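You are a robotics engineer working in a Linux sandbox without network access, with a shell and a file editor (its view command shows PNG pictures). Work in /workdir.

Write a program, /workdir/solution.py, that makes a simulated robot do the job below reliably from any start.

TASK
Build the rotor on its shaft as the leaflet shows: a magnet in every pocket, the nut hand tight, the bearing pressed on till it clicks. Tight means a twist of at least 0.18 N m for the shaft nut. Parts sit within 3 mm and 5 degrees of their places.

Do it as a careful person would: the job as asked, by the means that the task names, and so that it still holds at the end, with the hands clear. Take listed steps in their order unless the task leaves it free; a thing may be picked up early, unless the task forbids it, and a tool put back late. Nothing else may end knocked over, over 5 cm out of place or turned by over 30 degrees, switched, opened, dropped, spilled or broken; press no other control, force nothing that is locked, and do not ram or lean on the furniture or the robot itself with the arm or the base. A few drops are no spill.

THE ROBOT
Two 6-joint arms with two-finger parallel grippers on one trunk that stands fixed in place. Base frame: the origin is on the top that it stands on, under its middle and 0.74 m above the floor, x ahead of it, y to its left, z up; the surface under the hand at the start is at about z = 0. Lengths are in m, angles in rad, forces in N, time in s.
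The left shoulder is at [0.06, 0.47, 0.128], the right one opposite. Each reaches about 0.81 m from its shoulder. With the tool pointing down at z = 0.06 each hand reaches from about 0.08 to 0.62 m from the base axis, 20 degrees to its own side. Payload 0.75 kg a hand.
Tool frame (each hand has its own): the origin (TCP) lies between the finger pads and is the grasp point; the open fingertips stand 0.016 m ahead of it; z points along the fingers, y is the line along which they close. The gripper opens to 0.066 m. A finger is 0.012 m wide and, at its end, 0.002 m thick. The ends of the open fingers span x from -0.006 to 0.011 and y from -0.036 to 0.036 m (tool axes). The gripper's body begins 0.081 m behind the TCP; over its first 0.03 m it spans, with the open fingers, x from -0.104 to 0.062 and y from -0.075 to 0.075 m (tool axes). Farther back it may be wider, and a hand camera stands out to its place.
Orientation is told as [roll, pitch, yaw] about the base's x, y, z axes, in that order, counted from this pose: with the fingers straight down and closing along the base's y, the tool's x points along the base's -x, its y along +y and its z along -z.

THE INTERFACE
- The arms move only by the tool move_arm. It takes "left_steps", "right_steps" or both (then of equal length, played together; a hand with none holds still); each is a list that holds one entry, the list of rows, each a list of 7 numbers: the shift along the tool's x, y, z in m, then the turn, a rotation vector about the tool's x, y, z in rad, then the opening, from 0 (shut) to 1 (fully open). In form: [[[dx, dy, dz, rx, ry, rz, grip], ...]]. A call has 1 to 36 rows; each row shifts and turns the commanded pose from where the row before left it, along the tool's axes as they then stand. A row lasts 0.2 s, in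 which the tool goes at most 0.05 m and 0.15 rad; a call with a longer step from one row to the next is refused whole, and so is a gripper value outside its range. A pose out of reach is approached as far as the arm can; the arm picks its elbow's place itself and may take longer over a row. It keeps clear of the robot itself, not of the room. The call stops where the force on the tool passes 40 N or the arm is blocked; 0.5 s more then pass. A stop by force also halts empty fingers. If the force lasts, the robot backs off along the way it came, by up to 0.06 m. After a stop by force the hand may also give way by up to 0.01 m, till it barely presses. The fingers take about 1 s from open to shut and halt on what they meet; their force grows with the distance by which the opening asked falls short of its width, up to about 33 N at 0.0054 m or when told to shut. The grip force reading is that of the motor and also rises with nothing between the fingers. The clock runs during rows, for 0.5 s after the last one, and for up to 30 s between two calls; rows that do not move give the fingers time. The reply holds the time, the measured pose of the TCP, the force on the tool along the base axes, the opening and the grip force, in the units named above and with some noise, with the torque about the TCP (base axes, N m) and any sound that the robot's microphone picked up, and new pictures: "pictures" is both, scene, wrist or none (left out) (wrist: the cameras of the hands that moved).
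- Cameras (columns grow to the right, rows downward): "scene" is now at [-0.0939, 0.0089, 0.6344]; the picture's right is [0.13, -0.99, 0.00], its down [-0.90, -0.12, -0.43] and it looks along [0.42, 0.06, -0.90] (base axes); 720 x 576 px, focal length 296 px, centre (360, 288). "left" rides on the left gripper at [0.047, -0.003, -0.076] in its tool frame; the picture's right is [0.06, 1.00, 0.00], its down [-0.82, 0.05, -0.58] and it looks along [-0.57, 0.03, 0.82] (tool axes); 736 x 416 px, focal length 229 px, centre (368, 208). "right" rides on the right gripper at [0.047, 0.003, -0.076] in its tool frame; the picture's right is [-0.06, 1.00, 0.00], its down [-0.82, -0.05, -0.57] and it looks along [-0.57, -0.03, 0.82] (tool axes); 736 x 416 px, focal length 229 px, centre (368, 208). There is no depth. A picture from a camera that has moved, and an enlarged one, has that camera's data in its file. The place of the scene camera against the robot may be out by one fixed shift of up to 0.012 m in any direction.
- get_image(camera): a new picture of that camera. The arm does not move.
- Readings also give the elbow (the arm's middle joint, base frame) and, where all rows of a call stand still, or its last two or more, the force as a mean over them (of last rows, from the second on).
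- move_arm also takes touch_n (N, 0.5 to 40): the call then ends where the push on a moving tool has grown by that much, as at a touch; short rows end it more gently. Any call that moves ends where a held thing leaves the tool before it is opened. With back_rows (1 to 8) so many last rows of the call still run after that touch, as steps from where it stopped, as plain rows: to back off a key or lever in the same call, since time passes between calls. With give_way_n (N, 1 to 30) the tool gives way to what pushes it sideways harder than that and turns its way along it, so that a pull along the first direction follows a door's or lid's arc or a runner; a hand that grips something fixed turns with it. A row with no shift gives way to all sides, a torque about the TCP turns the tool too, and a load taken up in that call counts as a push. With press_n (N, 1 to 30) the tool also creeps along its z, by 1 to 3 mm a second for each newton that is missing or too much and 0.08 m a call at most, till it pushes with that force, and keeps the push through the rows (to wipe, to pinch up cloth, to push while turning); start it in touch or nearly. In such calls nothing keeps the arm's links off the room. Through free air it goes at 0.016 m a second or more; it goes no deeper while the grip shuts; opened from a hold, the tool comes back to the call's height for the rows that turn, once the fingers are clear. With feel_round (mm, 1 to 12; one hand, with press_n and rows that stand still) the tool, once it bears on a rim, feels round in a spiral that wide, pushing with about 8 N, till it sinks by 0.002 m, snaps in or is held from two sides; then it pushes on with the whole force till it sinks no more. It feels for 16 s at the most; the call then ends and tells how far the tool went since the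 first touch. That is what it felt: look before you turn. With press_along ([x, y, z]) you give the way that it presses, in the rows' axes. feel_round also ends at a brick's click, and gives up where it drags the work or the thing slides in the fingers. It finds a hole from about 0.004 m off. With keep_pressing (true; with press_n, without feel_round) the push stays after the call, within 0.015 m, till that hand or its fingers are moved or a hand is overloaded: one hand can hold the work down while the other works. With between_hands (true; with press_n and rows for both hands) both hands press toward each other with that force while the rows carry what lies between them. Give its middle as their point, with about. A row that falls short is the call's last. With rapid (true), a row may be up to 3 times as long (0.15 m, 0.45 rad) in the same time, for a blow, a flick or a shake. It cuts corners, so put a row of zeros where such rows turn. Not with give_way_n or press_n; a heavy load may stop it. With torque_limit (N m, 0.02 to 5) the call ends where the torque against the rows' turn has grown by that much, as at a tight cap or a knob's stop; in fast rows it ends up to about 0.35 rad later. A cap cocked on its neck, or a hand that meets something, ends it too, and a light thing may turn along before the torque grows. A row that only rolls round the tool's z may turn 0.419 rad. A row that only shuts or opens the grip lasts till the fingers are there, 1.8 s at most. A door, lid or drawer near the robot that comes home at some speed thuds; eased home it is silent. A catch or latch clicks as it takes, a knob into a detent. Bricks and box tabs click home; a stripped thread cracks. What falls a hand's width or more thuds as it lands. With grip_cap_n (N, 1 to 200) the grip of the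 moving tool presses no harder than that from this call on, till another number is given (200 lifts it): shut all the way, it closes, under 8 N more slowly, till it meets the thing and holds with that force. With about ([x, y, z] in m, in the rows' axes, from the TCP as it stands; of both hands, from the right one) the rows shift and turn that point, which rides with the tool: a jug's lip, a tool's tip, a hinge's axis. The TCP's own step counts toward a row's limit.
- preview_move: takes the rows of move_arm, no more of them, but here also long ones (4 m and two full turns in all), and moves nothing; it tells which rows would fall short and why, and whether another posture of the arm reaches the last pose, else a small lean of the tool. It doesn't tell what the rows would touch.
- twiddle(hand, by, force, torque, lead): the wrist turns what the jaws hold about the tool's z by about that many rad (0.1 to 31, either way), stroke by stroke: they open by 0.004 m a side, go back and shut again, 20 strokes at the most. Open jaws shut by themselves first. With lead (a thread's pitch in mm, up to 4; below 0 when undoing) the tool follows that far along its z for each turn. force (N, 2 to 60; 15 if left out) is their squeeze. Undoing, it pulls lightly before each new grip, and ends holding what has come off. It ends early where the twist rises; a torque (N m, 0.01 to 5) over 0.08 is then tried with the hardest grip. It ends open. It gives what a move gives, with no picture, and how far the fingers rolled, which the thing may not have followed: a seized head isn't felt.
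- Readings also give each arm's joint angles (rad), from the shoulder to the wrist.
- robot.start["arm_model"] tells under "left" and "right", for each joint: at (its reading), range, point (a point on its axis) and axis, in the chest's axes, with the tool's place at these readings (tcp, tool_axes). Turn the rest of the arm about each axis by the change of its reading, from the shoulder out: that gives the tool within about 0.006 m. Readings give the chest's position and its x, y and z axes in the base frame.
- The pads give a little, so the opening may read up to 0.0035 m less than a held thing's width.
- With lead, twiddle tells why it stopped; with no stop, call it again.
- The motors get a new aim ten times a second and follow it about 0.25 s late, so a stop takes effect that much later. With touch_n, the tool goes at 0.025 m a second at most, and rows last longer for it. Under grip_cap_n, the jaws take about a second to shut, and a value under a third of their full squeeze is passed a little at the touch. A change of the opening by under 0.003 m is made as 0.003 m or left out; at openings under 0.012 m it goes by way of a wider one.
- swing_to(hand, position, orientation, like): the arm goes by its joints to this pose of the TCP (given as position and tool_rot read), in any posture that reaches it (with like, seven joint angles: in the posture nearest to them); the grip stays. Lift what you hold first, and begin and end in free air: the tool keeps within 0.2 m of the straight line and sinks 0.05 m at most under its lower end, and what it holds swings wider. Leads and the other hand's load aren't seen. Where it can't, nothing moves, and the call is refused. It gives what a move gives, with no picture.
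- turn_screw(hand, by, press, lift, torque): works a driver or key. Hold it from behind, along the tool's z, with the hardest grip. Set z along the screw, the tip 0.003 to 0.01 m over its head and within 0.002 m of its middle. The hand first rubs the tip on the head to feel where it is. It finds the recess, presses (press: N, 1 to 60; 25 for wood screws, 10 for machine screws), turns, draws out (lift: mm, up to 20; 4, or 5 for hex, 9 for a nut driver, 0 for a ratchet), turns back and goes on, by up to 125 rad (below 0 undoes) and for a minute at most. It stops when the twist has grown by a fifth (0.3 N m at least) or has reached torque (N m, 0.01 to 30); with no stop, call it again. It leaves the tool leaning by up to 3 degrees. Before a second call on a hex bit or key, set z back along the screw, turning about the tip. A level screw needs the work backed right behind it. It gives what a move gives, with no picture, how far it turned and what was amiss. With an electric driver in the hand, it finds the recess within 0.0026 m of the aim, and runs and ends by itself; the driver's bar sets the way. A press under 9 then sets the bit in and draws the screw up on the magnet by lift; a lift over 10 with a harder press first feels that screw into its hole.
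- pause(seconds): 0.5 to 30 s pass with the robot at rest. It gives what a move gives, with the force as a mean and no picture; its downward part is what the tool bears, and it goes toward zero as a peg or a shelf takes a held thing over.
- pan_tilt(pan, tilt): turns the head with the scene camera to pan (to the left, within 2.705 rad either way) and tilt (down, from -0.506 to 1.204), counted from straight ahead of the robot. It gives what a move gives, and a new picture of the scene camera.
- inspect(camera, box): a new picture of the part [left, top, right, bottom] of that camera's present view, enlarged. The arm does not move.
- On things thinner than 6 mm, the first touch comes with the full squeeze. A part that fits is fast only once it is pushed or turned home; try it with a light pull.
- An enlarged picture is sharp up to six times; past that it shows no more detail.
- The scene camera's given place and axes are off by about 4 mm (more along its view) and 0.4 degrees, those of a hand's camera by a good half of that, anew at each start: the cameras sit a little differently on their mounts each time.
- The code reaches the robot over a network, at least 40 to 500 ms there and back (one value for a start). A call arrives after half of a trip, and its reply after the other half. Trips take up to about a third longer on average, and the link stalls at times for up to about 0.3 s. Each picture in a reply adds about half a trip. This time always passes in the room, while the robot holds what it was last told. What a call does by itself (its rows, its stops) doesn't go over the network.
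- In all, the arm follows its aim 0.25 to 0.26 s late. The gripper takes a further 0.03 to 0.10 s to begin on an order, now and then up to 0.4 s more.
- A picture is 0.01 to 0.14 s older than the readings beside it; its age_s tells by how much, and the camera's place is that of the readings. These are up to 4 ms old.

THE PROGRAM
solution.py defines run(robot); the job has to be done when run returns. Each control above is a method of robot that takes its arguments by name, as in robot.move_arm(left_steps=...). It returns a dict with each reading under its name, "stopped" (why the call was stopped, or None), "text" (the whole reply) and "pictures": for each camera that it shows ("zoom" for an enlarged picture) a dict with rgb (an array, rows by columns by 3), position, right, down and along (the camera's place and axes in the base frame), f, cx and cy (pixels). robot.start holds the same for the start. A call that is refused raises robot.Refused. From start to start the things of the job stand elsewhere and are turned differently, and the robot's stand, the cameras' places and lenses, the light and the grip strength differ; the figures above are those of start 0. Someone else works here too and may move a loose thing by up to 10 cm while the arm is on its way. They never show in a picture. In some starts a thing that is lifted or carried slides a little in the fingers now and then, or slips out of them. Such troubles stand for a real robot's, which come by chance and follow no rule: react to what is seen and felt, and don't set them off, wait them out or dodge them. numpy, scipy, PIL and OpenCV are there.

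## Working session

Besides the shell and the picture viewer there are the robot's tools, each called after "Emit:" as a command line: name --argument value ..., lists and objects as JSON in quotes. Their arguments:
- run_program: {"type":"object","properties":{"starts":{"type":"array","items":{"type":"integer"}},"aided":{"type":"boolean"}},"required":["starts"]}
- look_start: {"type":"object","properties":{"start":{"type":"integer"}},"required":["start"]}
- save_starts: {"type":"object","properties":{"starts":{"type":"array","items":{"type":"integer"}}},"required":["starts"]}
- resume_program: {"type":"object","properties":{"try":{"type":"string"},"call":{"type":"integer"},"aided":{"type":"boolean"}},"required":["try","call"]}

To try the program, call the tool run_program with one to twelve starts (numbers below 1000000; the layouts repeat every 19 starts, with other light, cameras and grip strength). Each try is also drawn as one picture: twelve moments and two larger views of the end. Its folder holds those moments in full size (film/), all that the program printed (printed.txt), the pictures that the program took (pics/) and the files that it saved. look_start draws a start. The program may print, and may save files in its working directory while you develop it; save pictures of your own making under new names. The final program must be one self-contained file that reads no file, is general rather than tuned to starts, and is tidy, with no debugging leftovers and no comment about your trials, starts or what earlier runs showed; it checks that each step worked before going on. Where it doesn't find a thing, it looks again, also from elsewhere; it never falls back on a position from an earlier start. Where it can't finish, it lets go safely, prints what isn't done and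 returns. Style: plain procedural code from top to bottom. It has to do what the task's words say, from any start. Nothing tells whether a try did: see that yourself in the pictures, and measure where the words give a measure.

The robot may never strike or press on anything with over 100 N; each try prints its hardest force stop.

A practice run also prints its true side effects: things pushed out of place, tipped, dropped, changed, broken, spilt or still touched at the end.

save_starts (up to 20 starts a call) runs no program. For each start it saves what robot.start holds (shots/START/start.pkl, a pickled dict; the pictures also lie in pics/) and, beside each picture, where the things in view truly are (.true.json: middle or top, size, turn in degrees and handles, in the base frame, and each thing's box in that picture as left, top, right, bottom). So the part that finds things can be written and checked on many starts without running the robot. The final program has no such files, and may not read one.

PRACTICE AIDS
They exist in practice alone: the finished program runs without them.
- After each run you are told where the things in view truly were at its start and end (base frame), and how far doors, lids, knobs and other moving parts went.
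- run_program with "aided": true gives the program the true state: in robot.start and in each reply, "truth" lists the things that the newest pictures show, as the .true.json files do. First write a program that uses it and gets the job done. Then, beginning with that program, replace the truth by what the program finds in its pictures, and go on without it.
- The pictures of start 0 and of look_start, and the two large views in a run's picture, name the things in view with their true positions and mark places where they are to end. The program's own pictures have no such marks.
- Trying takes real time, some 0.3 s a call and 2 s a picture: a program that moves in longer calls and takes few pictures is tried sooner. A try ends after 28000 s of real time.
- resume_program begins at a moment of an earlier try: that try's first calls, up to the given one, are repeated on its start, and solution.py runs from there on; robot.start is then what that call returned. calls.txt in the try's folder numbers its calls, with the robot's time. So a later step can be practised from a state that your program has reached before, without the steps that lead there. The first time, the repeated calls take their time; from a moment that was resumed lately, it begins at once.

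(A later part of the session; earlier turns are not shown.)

Emit:
run_program --starts '[3]' --aided true

```text
start 3: the program ran to its end; ended at 318 s after 211 calls; force stops 0; side effects: rotor magnet is still touched; picture: runs/011_start3/film.png
truly, at the start (base frame, m): lamination stack middle [0.286, 0.175, 0.016], turned -36.0 degrees; brass end disc middle [0.165, 0.142, 0.017], turned -120.0 degrees; brass end disc middle [0.167, 0.238, 0.017], turned -44.0 degrees; magnet blank middle [0.172, -0.14, 0.02], turned -90.0 degrees; magnet blank middle [0.172, -0.19, 0.02], turned -90.0 degrees; magnet blank middle [0.172, -0.24, 0.02], turned -90.0 degrees; magnet blank middle [0.228, -0.14, 0.02], turned -90.0 degrees; magnet blank middle [0.228, -0.19, 0.02], turned -90.0 degrees; magnet blank middle [0.228, -0.24, 0.02], turned -90.0 degrees; shaft nut middle [0.36, -0.293, 0.005], turned -162.0 degrees; rotor bearing middle [0.319, 0.057, 0.005], turned -38.0 degrees; rotor leaflet middle [0.513, -0.037, 0.133], turned -87.0 degrees
truly, at the end (base frame, m): lamination stack middle [0.2, 0.0, 0.066], turned -91.0 degrees; brass end disc middle [0.165, 0.142, 0.017], turned -120.0 degrees; brass end disc middle [0.2, 0.0, 0.047], turned -93.0 degrees; magnet blank middle [0.182, -0.01, 0.066], turned -60.0 degrees; magnet blank middle [0.218, -0.009, 0.097], turned 60.0 degrees; magnet blank middle [0.172, -0.24, 0.02], turned -90.0 degrees; magnet blank middle [0.192, -0.074, 0.003], turned 17.0 degrees; magnet blank middle [0.228, -0.19, 0.02], turned -90.0 degrees; magnet blank middle [0.228, -0.24, 0.02], turned -90.0 degrees; shaft nut middle [0.36, -0.293, 0.005], turned -162.0 degrees; rotor bearing middle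 [0.319, 0.057, 0.005], turned -38.0 degrees; rotor leaflet middle [0.513, -0.037, 0.133], turned -87.0 degrees; clipboard middle [0.465, 0.46, 0.009], turned -95.0 degrees
```

```bash
cd /workdir; grep -v "locate\|calib\|scene" runs/011_start3/log.txt | cut -c1-170
```

```text
[ 28    52s] stand [205.7   1.7   0.  179.9   0. ]
[ 32    59s] keyway [4.   3.61 2.41 2.35 2.18 1.98 1.88 1.56 1.44 1.44 1.42 1.41]
[ 32    59s] lying disc 1.0 [ 173.7  240.4   13.4 -137.     0.3]
[ 32    59s] rooms left 69.55201911986698 64.76186860506382
[ 36    68s] keyway [4.13 3.27 3.08 2.83 1.88 1.69 1.51 1.47 1.42 1.33 1.28 1.2 ]
[ 36    68s] lying disc 0.8928571428571429 [ 172.5  240.    13.6 -131.2    0.4]
[ 37    70s] down z 30.2 [ 1.21 -1.61  0.36 -0.32 -0.06  0.49] F [0.28, -0.32, 1.73] gap 0.066 0.1
[ 38    71s] settled z 29.8 [-0.19 -0.52 -0.02  0.05  0.13 -0.09] F [0.62, -0.97, 0.16] gap 0.066 0.0
[ 39    72s] shut z 29.9 [-0.97  0.69  0.    0.42  0.28 -0.09] F [0.07, -0.89, 1.22] gap 0.053 32.8
[ 40    72s] held disc 0.97 60 [ 0.37  0.66 -0.44  0.2   1.21  0.21] at [ 172.3  240.8   14.  -131.4    1.8]
[ 41    75s] lifted z 57.2 [-2.98  3.11 -2.69  0.81  0.39 -0.06] F [-0.11, 0.28, -2.75] gap 0.053 32.5
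[ 42    75s] held disc 0.93 61 [-0.04 -0.    0.06 -0.01  0.15  0.2 ] at [ 170.2  243.3   41.3 -131.6    2.1]
[ 46    81s] above z 148.2 [0.66 0.59 0.22 0.26 0.04 0.17] F [0.35, -0.99, 0.32] gap 0.053 32.7
[ 47    81s] held disc 0.93 60 [-0.05  0.04  0.05  0.33 -0.11  0.39] at [206.3   2.4 132.2 179.7   0.6]
[ 55    91s] 104 z 118.8 [ 0.23 -0.04 -1.29  0.08  0.19  0.34] F [0.78, -1.68, -0.5] gap 0.053 33.0
[ 56    91s] held disc 0.85 60 [ 0.12 -0.05 -0.29 -0.25  0.47 -0.47] at [ 206.     1.7  103.  -179.2    0.4]
[ 57    93s] z95 z 112.3 [ 0.28  0.72  1.52 -0.1  -0.05  0.21] F [0.17, -0.63, 0.03] gap 0.053 32.4
[ 58    95s] z85 z 102.2 [0.27 0.6  1.38 0.04 0.01 0.27] F [-0.07, -1.0, 0.07] gap 0.053 32.7
[ 59    97s] z75 z 91.9 [-0.15  0.56  1.1   0.   -0.09 -0.12] F [0.3, -0.14, -0.04] gap 0.053 32.9
[ 60    99s] z60 z 77.8 [-0.07  0.33  1.99 -0.1  -0.03 -0.06] F [-0.06, 0.17, -0.03] gap 0.053 32.4
[ 61   102s] z40 z 59.5 [ 0.31  0.49  3.45  0.04  0.04 -0.03] F [-0.93, 1.75, 6.36] gap 0.053 32.8
[ 62   102s] held disc 0.58 60 [ 0.15 -0.1  -0.31 -0.21  1.76  0.12] at [206.2   2.2  44.  179.8   1.7]
[ 63   104s] open z 57.1 [ 0.3   0.07 -1.78 -1.43 -1.57 -0.19] F [-0.03, 0.23, 1.67] gap 0.066 0.1
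[ 65   107s] held disc 0.77 70 [-0.53 -0.26  0.52  0.21  2.29 -3.2 ] at [ 205.3    2.2   42.8 -176.9    2.3]
[ 69   113s] keyway [8.24 0.27 0.25 0.2  0.07 0.  ]
[ 69   113s] lying stack 0.9795918367346939 [ 291.2  176.9   -0.  -126.     0.1]
[ 69   113s] rooms left 79.24387022950664 59.81973154279629
[ 72   116s] keyway [7.98 0.21 0.19 0.12 0.06 0.04]
[ 72   116s] lying stack 0.9796954314720813 [ 291.3  177.    -0.1 -126.     0.2]
[ 73   119s] down z 28.3 [ 0.44  0.07  0.15 -0.16 -0.07  0.08] F [0.41, -0.37, 0.86] gap 0.066 0.1
[ 73   119s] settled z 28.3 [ 0.44  0.07  0.15 -0.16 -0.07  0.08] F [0.41, -0.37, 0.86] gap 0.066 0.1
[ 74   120s] shut z 27.4 [ 0.44  0.18 -0.78 -0.08  0.03  0.08] F [0.07, 0.0, 1.88] gap 0.0536 33.1
[ 75   120s] held stack 0.98 183 [ 0.32  0.31 -1.11 -0.06 -0.03 -0.01] at [ 291.7  177.     0.  -126.     0.3]
[ 76   122s] lifted z 52.5 [-0.68  0.82 -5.64  0.66  0.77 -0.17] F [0.2, 0.02, -5.2] gap 0.0536 32.9
[ 77   122s] held stack 0.97 184 [ 0.05 -0.07 -0.03  0.12  0.06  0.13] at [ 290.2  178.1   25.2 -126.4    1.4]
[ 85   134s] above z 158.6 [ 0.14  0.12 -0.76  0.05  0.08  0.15] F [0.94, -3.23, -3.75] gap 0.0536 33.0
[ 86   134s] held stack 0.96 184 [ 0.01  0.09  0.01 -0.34  0.05 -0.13] at [ 205.7    1.8  131.2 -179.8    0.3]
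[ 95   145s] 104 z 132.0 [0.36 0.29 0.69 0.1  0.03 0.03] F [0.04, -0.51, -3.5] gap 0.0536 33.3
[ 96   145s] held stack 0.97 184 [ 0.02  0.04 -0.02 -0.06 -0.02  0.06] at [206.    2.  104.7 179.9   0.1]
[ 97   147s] z95 z 124.9 [ 0.77 -0.47  2.61 -0.34 -0.16  0.16] F [-0.62, 2.96, 3.04] gap 0.0536 32.9
[ 98   149s] z85 z 113.7 [ 0.46 -0.1   1.44 -0.04 -0.05  0.17] F [0.16, 0.67, -1.72] gap 0.0536 32.9
[ 99   151s] z75 z 103.7 [ 0.46  0.38  1.44 -0.1  -0.02  0.23] F [0.45, 0.61, -1.98] gap 0.0536 33.0
[100   153s] z60 z 88.6 [0.55 0.54 1.25 0.18 0.18 0.4 ] F [-0.03, 2.85, 0.02] gap 0.0536 32.9
[101   155s] z46 z 76.6 [ 0.5   0.68  3.05  0.38 -0.03  0.22] F [-1.18, 4.4, 4.25] gap 0.0536 33.1
[102   155s] held stack 0.74 182 [ 0.15 -0.03 -0.23  0.07 -0.54  0.1 ] at [ 206.3    2.5   49.6 -179.9    0.8]
[103   157s] open z 75.9 [ 1.62 -2.13 -0.44 -0.08  0.2  -0.16] F [0.23, -0.13, 1.76] gap 0.0656 0.2
[105   160s] held stack 0.87 208 [-0.31 -0.63 -0.    0.27  0.38  0.11] at [205.7   2.4  49.3 179.8   0.5]
[110   173s] lying magnet 0.7555555555555555 [ 176.4 -138.5    5.6   -0.3    0.1]
[110   173s] rooms right 24.847089577321288 86.25540317265035
[113   175s] lying magnet 0.6666666666666666 [ 176.3 -138.7    5.5   -3.3    0.1]
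[114   178s] down z 35.7 [ 0.01  1.   -0.1   0.39 -0.14 -0.03] F [0.21, 0.45, 1.23] gap 0.029 0.0
[116   180s] settled z 35.9 [-0.08  0.09  0.12  0.11 -0.01 -0.2 ] F [-0.03, -1.14, -0.25] gap 0.029 0.1
[117   182s] shut z 36.0 [ 0.21  0.29  0.22  0.11 -0.01 -0.2 ] F [-0.6, -1.23, -0.21] gap 0.016 32.5
[118   182s] held magnet 0.60 43 [-2.84  0.38  1.15  1.05 -3.6  -2.61] at [ 179.4 -138.3    4.5   -0.7    3.7]
[119   184s] lifted z 65.4 [ 0.6   0.61 -0.45  0.21 -0.05 -0.19] F [-0.11, 0.12, -1.91] gap 0.016 33.4
[120   184s] held magnet 1.00 44 [ 2.8  -0.33 -0.96 -0.03  2.41  0.23] at [ 177.  -138.1   34.8   -0.9    1.5]
[126   192s] held magnet 0.87 45 [ 0.39 -0.01 -0.66 -0.34  1.53 -0.29] at [187.   -8.8  85.9  30.1   1.4]
[127   192s] held stack 0.50 108 [ 0.95  0.26 -0.73  0.3   0.64  0.24] at [204.7   1.5  50.1 179.7   0.7]
[132   198s] above z 113.5 [ 0.27 -0.2  -0.51 -0.17 -0.03 -0.16] F [-0.44, 0.11, 1.69] gap 0.016 33.1
[133   200s] z79 z 112.8 [-0.63  0.2   3.85  0.29 -0.05 -0.04] F [-1.16, -1.16, 7.0] gap 0.016 32.4
[134   202s] z74 z 104.8 [-0.24 -0.18  0.85  0.13 -0.13 -0.14] F [-1.2, -1.49, 0.57] gap 0.016 32.9
[135   204s] z70 z 101.9 [-0.65  0.33  1.92  0.37  0.05 -0.24] F [-0.66, -0.73, 1.53] gap 0.016 32.9
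[136   204s] held magnet 0.75 44 [-0.21  0.12 -0.73 -0.1  -0.85  0.51] at [187.2  -7.9  72.6  29.2   1.1]
[139   207s] held stack 0.75 151 [ 0.65 -0.19 -0.92  0.26  0.98  0.54] at [205.2   1.2  50.2 179.4   1. ]
[143   216s] lying magnet 0.7888888888888889 [ 234.  -138.4    5.2   -0.1    0.1]
[143   216s] rooms right 23.908819391794204 90.17247196740607
[147   225s] lying magnet 0.6333333333333333 [ 232.2 -138.5    8.    -0.2    0.1]
[148   228s] down z 38.4 [0.17 0.29 0.03 0.2  0.   0.27] F [0.22, 0.26, 1.25] gap 0.0288 0.0
[148   228s] settled z 38.4 [0.17 0.29 0.03 0.2  0.   0.27] F [0.22, 0.26, 1.25] gap 0.0288 0.0
[149   229s] shut z 36.9 [-0.22  0.18 -1.45 -0.15  0.05  0.15] F [0.36, -0.6, 1.7] gap 0.0158 32.8
[150   229s] held magnet 0.68 38 [-2.76  0.25  0.02  0.01 -4.72 -0.18] at [ 234.6 -138.5    6.5   -0.1    4.6]
[151   231s] lifted z 66.2 [-0.92 -1.5  -2.1  -0.33  0.02 -0.01] F [0.1, 0.54, -1.85] gap 0.0158 33.0
[152   231s] held magnet 0.92 48 [ 3.44  0.22  1.77 -0.24  6.08 -0.02] at [ 230.5 -140.1   34.1   -0.3    1.5]
[159   242s] held magnet 0.92 51 [ 0.86  0.34  1.11 -1.52  4.08 -0.21] at [205.4 -19.8  83.4  90.2   4.5]
[160   242s] held stack 0.46 98 [ 0.53  0.32 -0.1  -0.31  1.32  0.4 ] at [205.4   1.2  49.4 179.6   1.4]
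[165   248s] above z 117.4 [-0.24  0.22 -0.16  0.12  0.02 -0.05] F [0.44, 1.34, -0.21] gap 0.0158 33.1
[166   250s] z79 z 114.9 [-0.35 -0.27  2.34  0.12  0.03  0.01] F [-0.35, -0.65, 5.57] gap 0.0158 33.3
[167   252s] z74 z 114.8 [-0.05  0.54  7.19  0.63 -0.2   0.22] F [-0.48, -2.71, 12.9] gap 0.0158 33.3
[168   254s] z70 z 114.5 [ 0.13  1.96 10.93  1.32 -0.37  0.26] F [-1.03, -2.5, 15.72] gap 0.016 32.8
[169   254s] held magnet 0.92 49 [ 1.58  0.65 -4.39 -0.99 -1.56 -0.01] at [205.2 -18.4  85.   90.4   2.9]
[170   257s]    >> move_arm None ['heard: thud']
[172   258s] held stack 0.81 161 [ 0.36  0.28 -1.56 -0.01  0.81  0.46] at [205.3   1.2  50.8 179.5   0.8]
[176   265s] lying magnet 0.7888888888888889 [ 178.  -188.3    5.4   -0.6    0.1]
[176   265s] rooms right 24.75867196413992 78.365743090415
[179   273s] lying magnet 0.7555555555555555 [ 176.2 -188.8    4.9    0.     0.1]
[180   276s] down z 33.6 [ 0.    0.63 -1.59 -0.33  0.24 -0.12] F [0.48, 0.2, 1.36] gap 0.0288 0.0
[182   278s] settled z 35.0 [ 0.    0.13 -0.21  0.07  0.07 -0.23] F [0.4, 1.11, -0.74] gap 0.0288 0.0
[183   279s] shut z 35.0 [ 0.01  0.03 -0.21  0.07 -0.04  0.12] F [0.39, 0.95, -0.06] gap 0.0158 32.8
[184   279s] held magnet 0.64 39 [-3.43 -0.23  0.03  0.41 -4.16  0.45] at [ 179.7 -189.1    4.9   -0.1    4.2]
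[185   282s] lifted z 65.1 [-0.27 -0.48 -0.15  0.05 -0.08 -0.05] F [0.09, 0.06, -1.73] gap 0.0158 32.4
[186   282s] held magnet 1.00 42 [ 3.06  0.29 -0.73 -0.05  3.01 -0.02] at [ 176.3 -189.4   35.7   -0.2    1.3]
[195   297s] held magnet 1.00 45 [ 0.46  0.24  1.03 -0.66 -0.24  0.08] at [223.6  -9.6  84.1 149.7   1. ]
[196   297s] held stack 0.43 102 [ 0.21  0.25 -0.83  0.11  0.42  1.22] at [205.7   1.4  50.1 178.7   0.5]
[204   306s] above z 115.6 [ 1.15  1.08  1.27  0.6  -0.22 -0.08] F [-0.04, -0.04, 0.8] gap 0.0158 32.5
[205   308s] z79 z 114.7 [ 1.26  1.39  5.36  0.62 -0.3  -0.19] F [0.02, 0.26, 10.59] gap 0.0158 32.9
[206   311s] z74 z 114.4 [ 1.55  1.8  10.12  1.22 -0.52 -0.29] F [-0.48, -2.17, 16.22] gap 0.0158 33.2
[207   314s] z70 z 114.3 [ 1.56  1.91 14.    1.47 -0.65 -0.06] F [-0.57, -3.89, 17.17] gap 0.0158 33.2
[208   314s] held magnet 1.00 45 [-0.16 -0.2   0.24  0.42  0.05 -0.42] at [225.5  -5.7  83.8 150.3   2. ]
[211   318s] held stack 0.62 148 [ 0.04  0.06 -1.13  0.13  0.47  0.91] at [205.6   1.6  50.4 179.    0.5]
```

```bash
cd /workdir; ls; ls dev runs; wc -l dev/*.py; cat dev/build.sh; cat dev/p1_geom.py dev/p2_models.py
```

```text
__pycache__
dev
pics
runs
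shots
solution.py
start0
tmp
dev:
base0.py
build.sh
dbg.py
debug.py
e1.py
e2.py
e3.py
e4.py
e5.py
f1.py
f2.py
f3.py
f4.py
lib.py
p1_geom.py
p2_models.py
p3_vision.py
p4_arm.py
p5_look.py
p6_plan.py
show.py
vis0.py

runs:
002_start0
003_start0
004_start0
005_start0
006_start0
007_start0
007_start16
007_start3
008_start0
008_start1
009_start0
009_start12
010_start3
011_start3
   48 dev/base0.py
   11 dev/dbg.py
   74 dev/debug.py
   22 dev/e1.py
   36 dev/e2.py
   13 dev/e3.py
   29 dev/e4.py
   19 dev/e5.py
   17 dev/f1.py
   33 dev/f2.py
   17 dev/f3.py
  118 dev/f4.py
   21 dev/lib.py
  100 dev/p1_geom.py
  131 dev/p2_models.py
  186 dev/p3_vision.py
  185 dev/p4_arm.py
  147 dev/p5_look.py
   71 dev/p6_plan.py
   21 dev/show.py
   80 dev/vis0.py
 1379 total
#!/bin/bash
# usage: build.sh main.py [nodebug]
cd /workdir
cat dev/p[1-9]_*.py "$1" > solution.py
[ -z "$2" ] && cat dev/debug.py >> solution.py
python3 -m py_compile solution.py
"""Builds the rotor: disc, stack, six magnets, disc, nut, bearing."""
from types import SimpleNamespace

import cv2
import numpy as np
from scipy.optimize import least_squares
from scipy.spatial import ConvexHull
from scipy.spatial.transform import Rotation


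class Trouble(Exception):
    """Something that keeps the job from being finished."""


# ---------------------------------------------------------------- geometry
# A pose is a 4 x 4 matrix. A part's frame has its origin in the middle of its underside.

MM = 0.001
DEG = np.pi / 180
UP = np.array([0.0, 0.0, 1.0])
FINGERS_DOWN = np.diag([-1.0, 1.0, -1.0])
FULL_GAP = 0.066
TIPS = 0.0163  # from the TCP on to the fingertips
WRIST = 0.2  # from the TCP back to the wrist
STRETCH = 0.6  # the farthest that the wrist goes from the shoulder
CRUISE = 0.175  # the TCP's height on the way, clear of the shaft with any part in the hand


def rot(vector):
    return Rotation.from_rotvec(vector).as_matrix()


def rotvec(matrix):
    return Rotation.from_matrix(matrix[:3, :3]).as_rotvec()


def rz(angle):
    c, s = np.cos(angle), np.sin(angle)
    return np.array([[c, -s, 0], [s, c, 0], [0, 0, 1.0]])


def pose(position=(0, 0, 0), axes=np.eye(3)):
    T = np.eye(4)
    T[:3, :3], T[:3, 3] = axes, position
    return T


def inv(T):
    return pose(-T[:3, :3].T @ T[:3, 3], T[:3, :3].T)


def apply(T, points):
    return np.asarray(points) @ T[:3, :3].T + T[:3, 3]


def shifted(T, shift):
    return pose(T[:3, 3] + shift, T[:3, :3])


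def nudged(T, change):
    """The pose shifted by change[:3] and turned about its own origin by change[3:]."""
    return pose(T[:3, 3] + change[:3], rot(change[3:]) @ T[:3, :3])


def difference(A, B):
    """The change that nudges B onto A."""
    return np.r_[A[:3, 3] - B[:3, 3], rotvec(A[:3, :3] @ B[:3, :3].T)]


def heading(T):
    return np.arctan2(T[1, 0] - T[0, 1], T[0, 0] + T[1, 1])


def lean(T):
    return np.arccos(np.clip(T[2, 2], -1, 1))


def wrap(angle, period=2 * np.pi):
    return (angle + period / 2) % period - period / 2


def norm(vectors):
    return np.linalg.norm(vectors, axis=-1)


def unit(vectors):
    return vectors / np.maximum(norm(vectors), 1e-12)[..., None]


def grid(half, step, heights=(0.0,)):
    """Shifts that fill a level square."""
    line = np.arange(-round(half / step), round(half / step) + 1) * step
    return np.stack(np.meshgrid(line, line, heights), -1).reshape(-1, 3)


# The part of the table that is searched, in square cells.
CELL = 0.16
CELLS = np.array([(x, y, 0) for x in np.arange(-0.04, 0.5, CELL) for y in np.arange(-0.4, 0.41, CELL)])


# ---------------------------------------------------------------- outlines of the parts (sizes in mm)
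# An outline has a row for each sample of an edge: its point, its tangent, the side from which it
# is seen, and the colour that grows outward across it (zero where any contrast will do).

ANY = np.zeros(3)
DARK = np.array([0.58, 0.58, 0.58])
YELLOW = np.array([-0.6, -0.2, 0.8])
RED = np.array([-0.8, 0.6, 0.2])


def level_edge(points, tangents, z, seen, colour):
    count = len(points)
    tangents = np.c_[tangents, np.zeros(count)]
    outward = np.cross(tangents, UP)
    side = {"top": np.tile(UP, (count, 1)), "near": outward, "far": -outward}[seen]
    return np.c_[points * MM, np.full(count, z * MM), tangents, side, np.tile(colour, (count, 1))]


def ring(radius, z, count, seen="top", colour=ANY, at=(0, 0), arc=(0, 360)):
    a = (arc[0] + (np.arange(count) + 0.5) / count * (arc[1] - arc[0])) * DEG
    return level_edge(radius * np.c_[np.cos(a), np.sin(a)] + at, np.c_[-np.sin(a), np.cos(a)], z, seen, colour)


def chain(corners, z, step, seen="top", colour=ANY):
    """Straight level edges from corner to corner, counterclockwise."""
    edges = []
    for a, b in zip(np.array(corners[:-1], float), np.array(corners[1:], float)):
        along = np.linspace(0, 1, max(2, round(norm(b - a) / step)) + 2)[1:-1, None]
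        edges.append(level_edge(a + along * (b - a), np.tile(unit(b - a), (len(along), 1)), z, seen, colour))
    return np.vstack(edges)


def rectangle(hx, hy, z, step, seen="top", colour=ANY, at=(0, 0)):
    return chain(np.array([(hx, -hy), (hx, hy), (-hx, hy), (-hx, -hy), (hx, -hy)]) + at, z, step, seen, colour)


def hexagon(radius, z, step, seen="top", colour=ANY):
    a = np.arange(7) * 60 * DEG
    return chain(radius * np.c_[np.cos(a), np.sin(a)], z, step, seen, colour)


def segment(a, b, count, side, colour=ANY):
    a, b = np.array(a) * MM, np.array(b) * MM
    along = np.linspace(0, 1, count + 2)[1:-1, None]
    return np.c_[a + along * (b - a), np.tile(np.r_[unit(b - a), side, colour], (count, 1))]


def placed(T, edges):
    R = T[:3, :3]
    return np.c_[apply(T, edges[:, :3]), edges[:, 3:6] @ R.T, edges[:, 6:9] @ R.T, edges[:, 9:]]


def repeated(edges, count):
    return np.vstack([placed(pose(axes=rz(2 * np.pi * k / count)), edges) for k in range(count)])


def cylinder(radius, z0, z1):
    """Corner points of a solid, for hiding what lies behind it."""
    return np.vstack([ring(radius, z, 24)[:, :3] for z in (z0, z1)])


def cuboid(xs, ys, zs):
    return np.stack(np.meshgrid(xs, ys, zs), -1).reshape(-1, 3) * MM


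# The key and all keyways point along their part's x.
STAND_BASE = np.vstack([
    rectangle(54.4, 54.4, 11.7, 9, "far"), rectangle(55, 55, 0, 9, "near"),
    repeated(np.vstack([ring(4.35, 15.2, 14, "far", DARK, (43, 43)), ring(4.35, 12, 14, "near", DARK, (43, 43))]), 4),
    ring(23.9, 12, 36, "near", DARK), ring(23.9, 23.6, 36, "far", DARK)])
STAND_TIP = np.vstack([ring(5.02, 120.5, 24), ring(3.9, 122.1, 16, "near"), ring(6.04, 109.3, 20, "near")])
STAND = np.vstack([STAND_BASE, ring(13, 43.2, 24), STAND_TIP])
STAND_SOLIDS = [(23.5, 12, 24), (17, 26, 33), (13, 34, 43), (9, 44, 98), (6.5, 99, 109), (5.5, 110, 122)]

TRAY = np.vstack([rectangle(42, 72, 13, 9, "far", YELLOW), rectangle(42, 72, 3, 9, "near", YELLOW)])
TRAY_SLOTS = [pose((x * MM, y * MM, 4 * MM)) for y in (50, 0, -50) for x in (-28, 28)]

DISC_RIM = np.vstack([ring(27, 5.4, 60, "far", YELLOW), ring(27, 0.6, 60, "near", YELLOW)])
DISC_KEYWAY = chain([(8.3, -2.95), (11.3, -2.95), (11.3, 2.95), (8.3, 2.95)], 5.6, 0.7)

STACK_POCKETS = placed(pose(axes=rz(30 * DEG)), repeated(rectangle(2.73, 8.76, 32, 2.2, "top", DARK, (20.74, 0)), 6))
STACK_KEYWAY = chain([(8, -2.62), (10.75, -2.62), (10.75, 2.62), (8, 2.62)], 32, 0.9, "top", DARK)
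STACK = np.vstack([ring(27, 32, 48), ring(27, 0, 36, "near"), STACK_POCKETS, ring(8.18, 32, 20, "top", DARK, arc=(25, 335))])

NUT = np.vstack([hexagon(13.86, 8.8, 1.6, "far", DARK), hexagon(13.86, 0, 1.6, "near", DARK), ring(8.25, 9, 30)])

BEARING = np.vstack([ring(16, 9.2, 36, "far"), ring(13.3, 10, 48, "top", RED), ring(9.43, 10, 36, "top", -RED)])

MAGNET = np.vstack([
    rectangle(2.4, 8.4, 31.9, 1.2),
    repeated(np.vstack([segment((2.4, 8.4, 0), (2.4, 8.4, 32), 20, (1, 0.3, 0)), segment((2.4, -8.4, 0), (2.4, -8.4, 32), 20, (1, -0.3, 0)),
                        segment((2.4, -8.4, 0.1), (2.4, 8.4, 0.1), 14, (1, 0, 0))]), 2)])


def finger_edges(gap):
    """The fingertips' outline as the hand's camera sees it, in the tool's frame."""
    edges = []
    for side in (1, -1):
        y = side * gap / 2 / MM
        corners = [(14.53, y + side * 14.6, -13.7), (8.48, y + side * 1.25, 16.3), (8.48, y, 16.3), (-1.42, y, 16.3), (-8.17, y, -23.7)]
        for k in (0, 2, 3):
            a, b = corners[k:k + 2][::side]
            edges.append(segment(a, b, 14, (0, 0, -1), DARK))
    return np.vstack(edges)


def finger_solids(gap):
    """Corner points of each finger, in the tool's frame."""
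    sections = [((-1.7, 8.7), 2, 16.5), ((-8.5, 15), 15.5, -14), ((-20, 27), 27, -50), ((-24, 26), 27, -68)]
    return [np.vstack([cuboid(xs, side * (gap / 2 / MM + np.array([0, thick])), [z]) for xs, thick, z in sections])
            for side in (1, -1)]


def kind(name, outline, period, radius, height, width, tips, pad=3.5, keyway=None, rests=(0, 12)):
    """period: the turn after which the outline repeats (degrees, 0 if round). width: across the grip.
    tips: the fingertips' height over the underside. pad: the part's place along the tool's x.
    rests: the heights on which it may lie."""
    return SimpleNamespace(name=name, outline=outline, period=period, radius=radius * MM, height=height * MM, width=width * MM,
                           tips=tips * MM, pad=pad * MM, keyway=keyway, rests=np.array(rests) * MM)


A_STAND = kind("stand", STAND_BASE, 90, 78, 122, 0, 0, rests=(0,))
A_TRAY = kind("tray", TRAY, 180, 84, 36, 0, 0, rests=(0,))
A_DISC = kind("disc", DISC_RIM, 0, 27, 6, 54, 0, keyway=DISC_KEYWAY, rests=(14, 0))
A_STACK = kind("stack", STACK, 60, 27, 32, 54, 12, keyway=STACK_KEYWAY)
A_MAGNET = kind("magnet", MAGNET, 180, 9, 32, 17, 14, rests=(4, 0))
A_NUT = kind("nut", NUT, 60, 14, 9, 24, 1.5, pad=0)
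A_BEARING = kind("bearing", BEARING, 0, 16, 10, 32, 1.5)
LOOSE = (A_DISC, A_STACK, A_MAGNET, A_NUT, A_BEARING)
```

```bash
cd /workdir; cat dev/p3_vision.py dev/p4_arm.py
```

```text
# ---------------------------------------------------------------- finding outlines in pictures


def camera_pose(picture):
    axes = np.c_[picture["right"], picture["down"], picture["along"]]
    return pose(picture["position"], Rotation.from_matrix(axes).as_matrix())


def make_view(picture, camera):
    """A picture with its camera's pose. Square roots of the colours even out dark and light."""
    image = cv2.GaussianBlur(np.sqrt(picture["rgb"].astype(np.float32) * 255), (0, 0), 0.8)
    return SimpleNamespace(image=image, camera=camera, f=picture["f"], hidden=np.zeros(image.shape[:2], np.uint8),
                           centre=np.array([picture["cx"], picture["cy"]]) - 0.5)


def to_pixels(view, points):
    """Pixels of points that are given in the camera's frame."""
    return points[..., :2] / np.maximum(points[..., 2:], 0.004) * view.f + view.centre


def project(view, points):
    return to_pixels(view, apply(inv(view.camera), points))


def sample(image, pixels):
    pixels = pixels.astype(np.float32)
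    return cv2.remap(image, pixels[..., 0], pixels[..., 1], cv2.INTER_LINEAR, borderMode=cv2.BORDER_REPLICATE)


def hide(view, points, margin=2):
    """Marks what a convex solid covers in the view."""
    hull = cv2.convexHull(np.round(project(view, points)).astype(np.int32))
    cv2.fillConvexPoly(view.hidden, hull, 1)
    cv2.polylines(view.hidden, [hull], True, 1, 2 * margin + 1)


def unshaded(view, T, edges, solids):
    """The samples that the part's own upright cylinders (radius, foot, top) leave in sight."""
    P = edges[:, :3] / MM
    ray = apply(inv(T), view.camera[:3, 3]) / MM - P
    keep = np.ones(len(P), bool)
    for radius, foot, top in solids:
        nearest = -np.sum(P[:, :2] * ray[:, :2], 1) / np.sum(ray[:, :2] ** 2, 1)
        along = np.clip(nearest, (foot - P[:, 2]) / ray[:, 2], (top - P[:, 2]) / ray[:, 2])
        keep &= (P[:, 2] > foot + 0.3) | (norm(P[:, :2] + along[:, None] * ray[:, :2]) > radius)
    return edges[keep]


def facing_samples(view, T, edges):
    """Of the samples that face the camera: point in the camera's frame, pixel, outward normal, colour."""
    E = placed(inv(view.camera) @ T, edges)
    E = E[(np.sum(E[:, 6:9] * unit(E[:, :3]), 1) < -0.04) & (E[:, 2] > 0.02)]
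    pixels = to_pixels(view, E[:, :3])
    tangent = unit(to_pixels(view, E[:, :3] + 1e-4 * E[:, 3:6]) - pixels)
    return E[:, :3], pixels, np.c_[-tangent[:, 1], tangent[:, 0]], E[:, 9:]


def in_sight(view, pixels):
    size = np.array(view.hidden.shape[::-1])
    u, v = np.clip(np.round(pixels), 0, size - 1).astype(int).T
    return np.all((pixels > 3) & (pixels < size - 4), 1) & (view.hidden[v, u] == 0)


def nearest_edges(view, pixels, normals, colours, reach, spread):
    """How far along each normal the likeliest edge lies (px), and its contrast (0 for none)."""
    steps = np.arange(-np.ceil(reach) - 1, np.ceil(reach) + 1.1, 0.5)
    across = pixels[:, None] + steps[:, None] * normals[:, None]
    tangents = np.c_[normals[:, 1], -normals[:, 0]][:, None]
    profile = np.mean([sample(view.image, across + k * spread * tangents) for k in (-1, -0.5, 0, 0.5, 1)], 0)
    slope = profile[:, 2:] - profile[:, :-2]
    slope = np.where(colours.any(1)[:, None], np.einsum("nkc,nc->nk", slope, colours), norm(slope))
    before, here, after, steps = slope[:, :-2], slope[:, 1:-1], slope[:, 2:], steps[2:-2]
    peak = (here >= before) & (here > after) & (here > 2)
    merit = peak * np.sqrt(np.abs(here)) * np.exp(-(steps / reach) ** 2)
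    best = np.arange(len(pixels)), merit.argmax(1)
    bend = np.minimum(before[best] - 2 * here[best] + after[best], -1e-6)
    offset = steps[best[1]] + np.clip(0.25 * (before[best] - after[best]) / bend, -0.5, 0.5)
    return offset, here[best] * peak[best]


def measure(view, T, edges, reach):
    """For the samples in sight: offset to the picture's edge (m), its contrast, how the offset
    changes with a nudge of the pose, and the size of a pixel there."""
    points, pixels, normals, colours = facing_samples(view, T, edges)
    seen = in_sight(view, pixels)
    if seen.sum() < 3:
        return np.zeros(0), np.zeros(0), np.zeros((0, 6)), MM
    points, pixels, normals, colours = points[seen], pixels[seen], normals[seen], colours[seen]
    pixel = np.median(points[:, 2]) / view.f
    offset, contrast = nearest_edges(view, pixels, normals, colours, max(reach / pixel, 1.8), np.clip(0.5 * MM / pixel, 1, 4))
    way = np.c_[normals, -np.sum(normals * points[:, :2], 1) / points[:, 2]] * (view.f * pixel / points[:, 2:])
    way = way @ view.camera[:3, :3].T
    return offset * pixel, contrast, np.c_[way, np.cross(apply(view.camera, points) - T[:3, 3], way)], pixel


def support(view, T, edges):
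    """The share of the samples in sight that lie on an edge of the picture, and their number."""
    offset, contrast, _, pixel = measure(view, T, edges, 0.7 * MM)
    good = (contrast > 2.8) & (np.abs(offset) < max(0.35 * MM, pixel))
    return (good.mean() if len(good) else 0.0), len(good)


def fit(view, T, edges, doubt, reaches=(2.5, 1.6, 1.0, 0.6, 0.5), expected=None):
    """Refines a part's pose. doubt: how far it may be from the expected pose, for the
    shift along (mm) and the turn about (degrees) the base's axes. reaches: in mm."""
    expected = T if expected is None else expected
    firmness = np.diag(1 / (np.array(doubt) * np.repeat([MM, DEG], 3)) ** 2)
    for reach in reaches:
        offset, contrast, J, pixel = measure(view, T, edges, reach * MM)
        scatter = max(0.25 * reach * MM, 0.6 * pixel)
        away, change = difference(T, expected), np.zeros(6)
        for _ in range(6):
            weight = np.minimum(contrast / 8, 1) / (scatter ** 2 + (offset - J @ change) ** 2) / 3
            change = np.linalg.solve(J.T @ (weight[:, None] * J) + firmness, J.T @ (weight * offset) - firmness @ away)
        T = nudged(T, change)
    return T


def edge_maps(view, scale, colours):
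    """For each colour and each of 16 directions, how clearly such an edge runs through each pixel."""
    image = cv2.resize(view.image, None, fx=scale, fy=scale, interpolation=cv2.INTER_AREA)
    gx, gy = (cv2.Sobel(image, cv2.CV_32F, *order) / 8 for order in ((1, 0), (0, 1)))
    hidden = cv2.resize(view.hidden, image.shape[1::-1], interpolation=cv2.INTER_NEAREST) > 0
    maps = np.zeros((len(colours), 16) + image.shape[:2], np.float32)
    for k in range(16):
        c, s = float(np.cos(k * np.pi / 8)), float(np.sin(k * np.pi / 8))
        across, along = c * gx + s * gy, c * gy - s * gx
        for i, colour in enumerate(colours.astype(np.float32)):
            slope = across @ colour - np.abs(along @ colour) if colour.any() else norm(across) - norm(along)
            clarity = np.where(hidden, 0, np.maximum(slope, 0) / (np.abs(slope) + 4)).astype(np.float32)
            maps[i, k] = cv2.blur(cv2.dilate(clarity, np.ones((3, 3))), (3, 3))
    maps[:, :, hidden] = 0.2
    maps[..., [0, -1], :] = maps[..., [0, -1]] = 0.1
    return maps


def best_places(view, poses, edges, shifts, pixel, count=1, apart=0.02):
    """Tries each pose with each shift, at a coarseness of pixel (m).
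    Gives the best results that lie apart from each other."""
    camera = inv(view.camera)
    places = np.array([T[:3, 3] for T in poses])
    scale = min(1.0, max(np.median(apply(camera, places)[:, 2]), 0.08) / view.f / pixel)
    colours = np.unique(edges[:, 9:], axis=0)
    maps = edge_maps(view, scale, colours)
    height, width = maps.shape[2:]
    steps = (shifts @ camera[:3, :3].T).astype(np.float32)
    merits = np.zeros((len(poses), len(shifts)), np.float32)
    for merit, T in zip(merits, poses):
        points, _, normals, wanted = facing_samples(view, T, edges)
        kinds = norm(wanted[:, None] - colours).argmin(1)
        ways = np.round(np.arctan2(normals[:, 1], normals[:, 0]) * 8 / np.pi).astype(int) % 16
        for point, kind, way in zip(points.astype(np.float32), kinds, ways):
            u, v = ((to_pixels(view, point + steps) + 0.5) * scale).T
            merit += maps[kind, way, np.clip(v, 0, height - 1).astype(int), np.clip(u, 0, width - 1).astype(int)]
        merit /= max(len(points), 1)
    found = []
    while len(found) < count and merits.max() > 0:
        i, k = np.unravel_index(merits.argmax(), merits.shape)
        found.append(shifted(poses[i], shifts[k]))
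        merits[norm((places[:, None] + shifts - found[-1][:3, 3])[..., :2]) < apart] = 0
    return found


def turned(T, angles):
    """The pose turned about its own z by each of the angles (degrees)."""
    return [T @ pose(axes=rz(a * DEG)) for a in angles]


def thinned(edges, count):
    return edges[::max(1, len(edges) // count)]


def locate(view, part, centres, half, pixel, count=3):
    """Looks for a part that lies level within half of any of the centres.
    Gives (support, pose) for its likeliest places, best first."""
    turns = np.linspace(0, part.period, int(part.period * DEG * part.radius / (2.5 * pixel)) + 1, endpoint=False)
    poses = [T for centre in centres for T in turned(pose(centre), turns)]
    found = []
    for T in best_places(view, poses, thinned(part.outline, 110), grid(half, pixel), pixel, count, 1.2 * part.radius):
        edges = unshaded(view, T, part.outline, STAND_SOLIDS if part is A_STAND else [])
        T = fit(view, T, edges, (5, 5, 2, 0.3, 0.3, 10), np.maximum(np.array([2, 1.5, 1, 0.6, 0.4]) * pixel / MM, 0.5))
        share, seen = support(view, T, edges)
        found.append((share * min(1, 2 * seen / max(1, len(facing_samples(view, T, edges)[0]))), T))
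    return sorted(found, key=lambda entry: -entry[0])


# ---------------------------------------------------------------- the arms
# The motors' readings are off by an angle at each joint. "Read" poses are in the robot's terms,
# all others are true ones. Each joint trails its command, by a lag that is learnt for either way.

FRICTION = np.array([3, 10, 5, 3, 4, 4]) * 1e-3
LOADED = np.array([8, 45, 45, 15, 20, 15]) * 1e-3  # the most that a load adds to the lag
FINEST = np.array([0.8, 3, 1.2, 1.5, 1.5, 4]) * 1e-3  # a joint isn't asked to turn by less


def read_pose(reply, name):
    axes = Rotation.from_euler("xyz", reply[name + "_tool_rot"]).as_matrix() @ FINGERS_DOWN
    return pose(reply[name + "_position"], axes)


def make_arm(robot, name):
    model, chest = robot.start["arm_model"][name], np.array(robot.start["chest position"])
    used = [k for k, axis in enumerate(model["axis"]) if any(axis)]
    axes, points, at, limits = (np.array(model[key], float)[used] for key in ("axis", "point", "at", "range"))
    home = pose(model["tcp"] + chest, Rotation.from_matrix(np.transpose(model["tool_axes"])).as_matrix())
    arm = SimpleNamespace(robot=robot, name=name, axes=unit(axes), points=points + chest, at=at, limits=limits, home=home,
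                          offsets=np.zeros(6), shift=np.zeros(3), lag=np.array([-FRICTION, FRICTION]),
                          aim=read_pose(robot.start, name), opening=FULL_GAP)
    arm.mount = inv(arm.aim) @ camera_pose(robot.start["pictures"][name])
    take_readings(arm, robot.start)
    return arm


def forward(arm, joints):
    """The tool's pose at these joint angles, and how it is nudged by a turn of each joint."""
    T, axes, points = np.eye(4), [], []
    for axis, point, R in zip(arm.axes, arm.points, rot(arm.axes * (joints - arm.at)[:, None])):
        axes.append(T[:3, :3] @ axis)
        points.append(apply(T, point))
        T = T @ pose(point - R @ point, R)
    T = T @ arm.home
    return T, np.c_[np.cross(axes, T[:3, 3] - np.array(points)), axes].T


def bearing(arm, T):
    x, y, _ = apply(T, (0, 0, -WRIST)) - arm.points[1]
    return np.arctan2(y, x)


def roll(arm, T):
    """About the last joint's angle for this pose."""
    turn = heading(T @ inv(arm.home)) - bearing(arm, T) + bearing(arm, arm.home)
    return wrap(arm.at[5] + np.sign(arm.axes[5, 2]) * turn)


def inverse(arm, T):
    """The joint angles that bring the tool to this pose, or as near as they can."""
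    joints = np.r_[arm.at[:5], roll(arm, T)]
    joints[0] += arm.axes[0, 2] * (bearing(arm, T) - bearing(arm, arm.home))
    for _ in range(20):
        here, J = forward(arm, joints)
        step = np.linalg.solve(J.T @ J + 1e-6 * np.eye(6), J.T @ difference(T, here))
        joints += step * min(1, 0.4 / max(np.abs(step).max(), 1e-9))
        if np.abs(step).max() < 1e-5:
            break
    return wrap(joints)


def joints_for(arm, T):
    """What the joints read when the tool truly is at this pose."""
    return wrap(inverse(arm, shifted(T, -arm.shift)) - arm.offsets)


def true_pose(arm, joints):
    return shifted(forward(arm, joints + arm.offsets)[0], arm.shift)


def take_readings(arm, reply):
    arm.reply = reply
    arm.read = read_pose(reply, arm.name)
    arm.joints = inverse(arm, arm.read)
    arm.tool = true_pose(arm, arm.joints)
    arm.gap = reply[arm.name + "_finger_gap"]


def command(arm, aims, rest=2, **options):
    """Takes the commanded pose through the given read poses, a row for each, and then rests."""
    rows = []
    for aim in list(aims) + [aims[-1] if len(aims) else arm.aim] * rest:
        whole = inv(arm.aim) @ aim
        count = int(max(norm(whole[:3, 3]) / 0.049, norm(rotvec(whole)) / 0.149)) + 1
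        for k in range(count):
            shift = rot(-rotvec(whole) * k / count) @ whole[:3, 3] / count
            rows.append([*map(float, shift), *map(float, rotvec(whole) / count), float(np.clip(arm.opening / FULL_GAP, 0, 1))])
        arm.aim = aim
    for k in range(0, len(rows), 36):
        reply = arm.robot.move_arm(**{arm.name + "_steps": [rows[k:k + 36]]}, **options)
        take_readings(arm, reply)
        if reply["stopped"] or "as far as the arm can" in reply["text"]:
            arm.aim = arm.read
            return False
    return True


def line(arm, A, B, stride):
    """Poses on the straight way from A to B. The tool turns the way that its last joint allows."""
    turn = wrap(bearing(arm, B) - bearing(arm, A))
    turn += np.sign(arm.axes[5, 2]) * (joints_for(arm, B)[5] - joints_for(arm, A)[5])
    tilt = rotvec(rz(-turn) @ B[:3, :3] @ A[:3, :3].T)
    shift = B[:3, 3] - A[:3, 3]
    count = int(max(norm(shift) / stride, (abs(turn) + norm(tilt)) / 0.125)) + 1
    return [pose(A[:3, 3] + s * shift, rz(s * turn) @ rot(s * tilt) @ A[:3, :3]) for s in np.arange(1, count + 1) / count]


def hand_pose(position, yaw):
    """The tool with its fingers straight down. At yaw 0 its camera is on the side of -x."""
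    return pose(position, rz(yaw) @ FINGERS_DOWN)


def drive(arm, path, rest=2, learn=True, **options):
    """Takes the joints through a path of readings, with each command ahead by the joint's lag."""
    aims, reached, sense = [], arm.joints, np.zeros(6)
    for joints in path:
        going = np.abs(joints - reached) > FINEST
        sense, reached = np.where(going, np.sign(joints - reached), sense), np.where(going, joints, reached)
        aims.append(forward(arm, joints + arm.lag.mean(0) + sense * np.diff(arm.lag, axis=0)[0] / 2)[0])
    done = command(arm, aims, rest, **options)
    if done and learn:
        short = np.clip(path[-1] - arm.joints, -0.03, 0.03)
        arm.lag += short * np.where(np.array([[-1], [1]]) == sense, 0.8, 0.3 * np.abs(sense))
        half = np.clip(np.diff(arm.lag, axis=0)[0] / 2, 0.3 * FRICTION, 2.5 * FRICTION)
        arm.lag = np.clip(arm.lag.mean(0), -LOADED, LOADED) + [-half, half]
    return done


def move(arm, T, stride=0.035, **options):
    return drive(arm, [joints_for(arm, P) for P in line(arm, arm.tool, T, stride)], **options)


def settle(arm, T, slack, tries=8):
    """Brings the tool to within slack of the pose: sideways (mm), in height (mm), in turn (degrees)."""
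    weights = 1 / (np.repeat(slack, (2, 1, 3)) * np.repeat([MM, DEG], 3))
    for _ in range(tries):
        miss = difference(T, arm.tool) * weights
        if max(norm(miss[:2]), abs(miss[2]), norm(miss[3:])) < 1:
            return True
        J = forward(arm, arm.joints + arm.offsets)[1] * weights[:, None]
        step = np.linalg.solve(J.T @ J + np.diag((0.025 / FINEST) ** 2), J.T @ miss)
        for _ in range(2):
            free = np.abs(step) > FINEST
            step = np.linalg.solve((J * free).T @ (J * free) + np.diag((0.025 / FINEST) ** 2), (J * free).T @ miss)
        drive(arm, [arm.joints + step])
    return False


def spare_reach(arm, T):
    return STRETCH - norm(apply(T, (0, 0, -WRIST)) - arm.shift - arm.points[1])


def within_reach(arm, T):
    """The pose, drawn toward the shoulder if need be."""
    while spare_reach(arm, T) < 0.005:
        T = shifted(T, rz(bearing(arm, T)) @ (-0.003, 0, 0))
    return T


def at_height(T, z):
    return shifted(T, (z - T[2, 3]) * UP)


def travel(arm, T, height=CRUISE):
    """Up, across and down to the pose."""
    start, end = (within_reach(arm, at_height(P, max(height, P[2, 3]))) for P in (arm.tool, T))
    if arm.tool[2, 3] < height - 0.01:
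        move(arm, start, 0.02, rest=0, learn=False)
    move(arm, end, rest=1)
    if norm(end[:3, 3] - T[:3, 3]) > 0.001:
        move(arm, T, 0.02)


def park(arm):
    place = hand_pose((0.27, np.sign(arm.points[1, 1]) * 0.44, 0.22), 0)
    if norm(arm.tool[:3, 3] - place[:3, 3]) > 0.04:
        travel(arm, place)


def set_opening(arm, gap):
    arm.opening = gap
    command(arm, [], rest=3)
```

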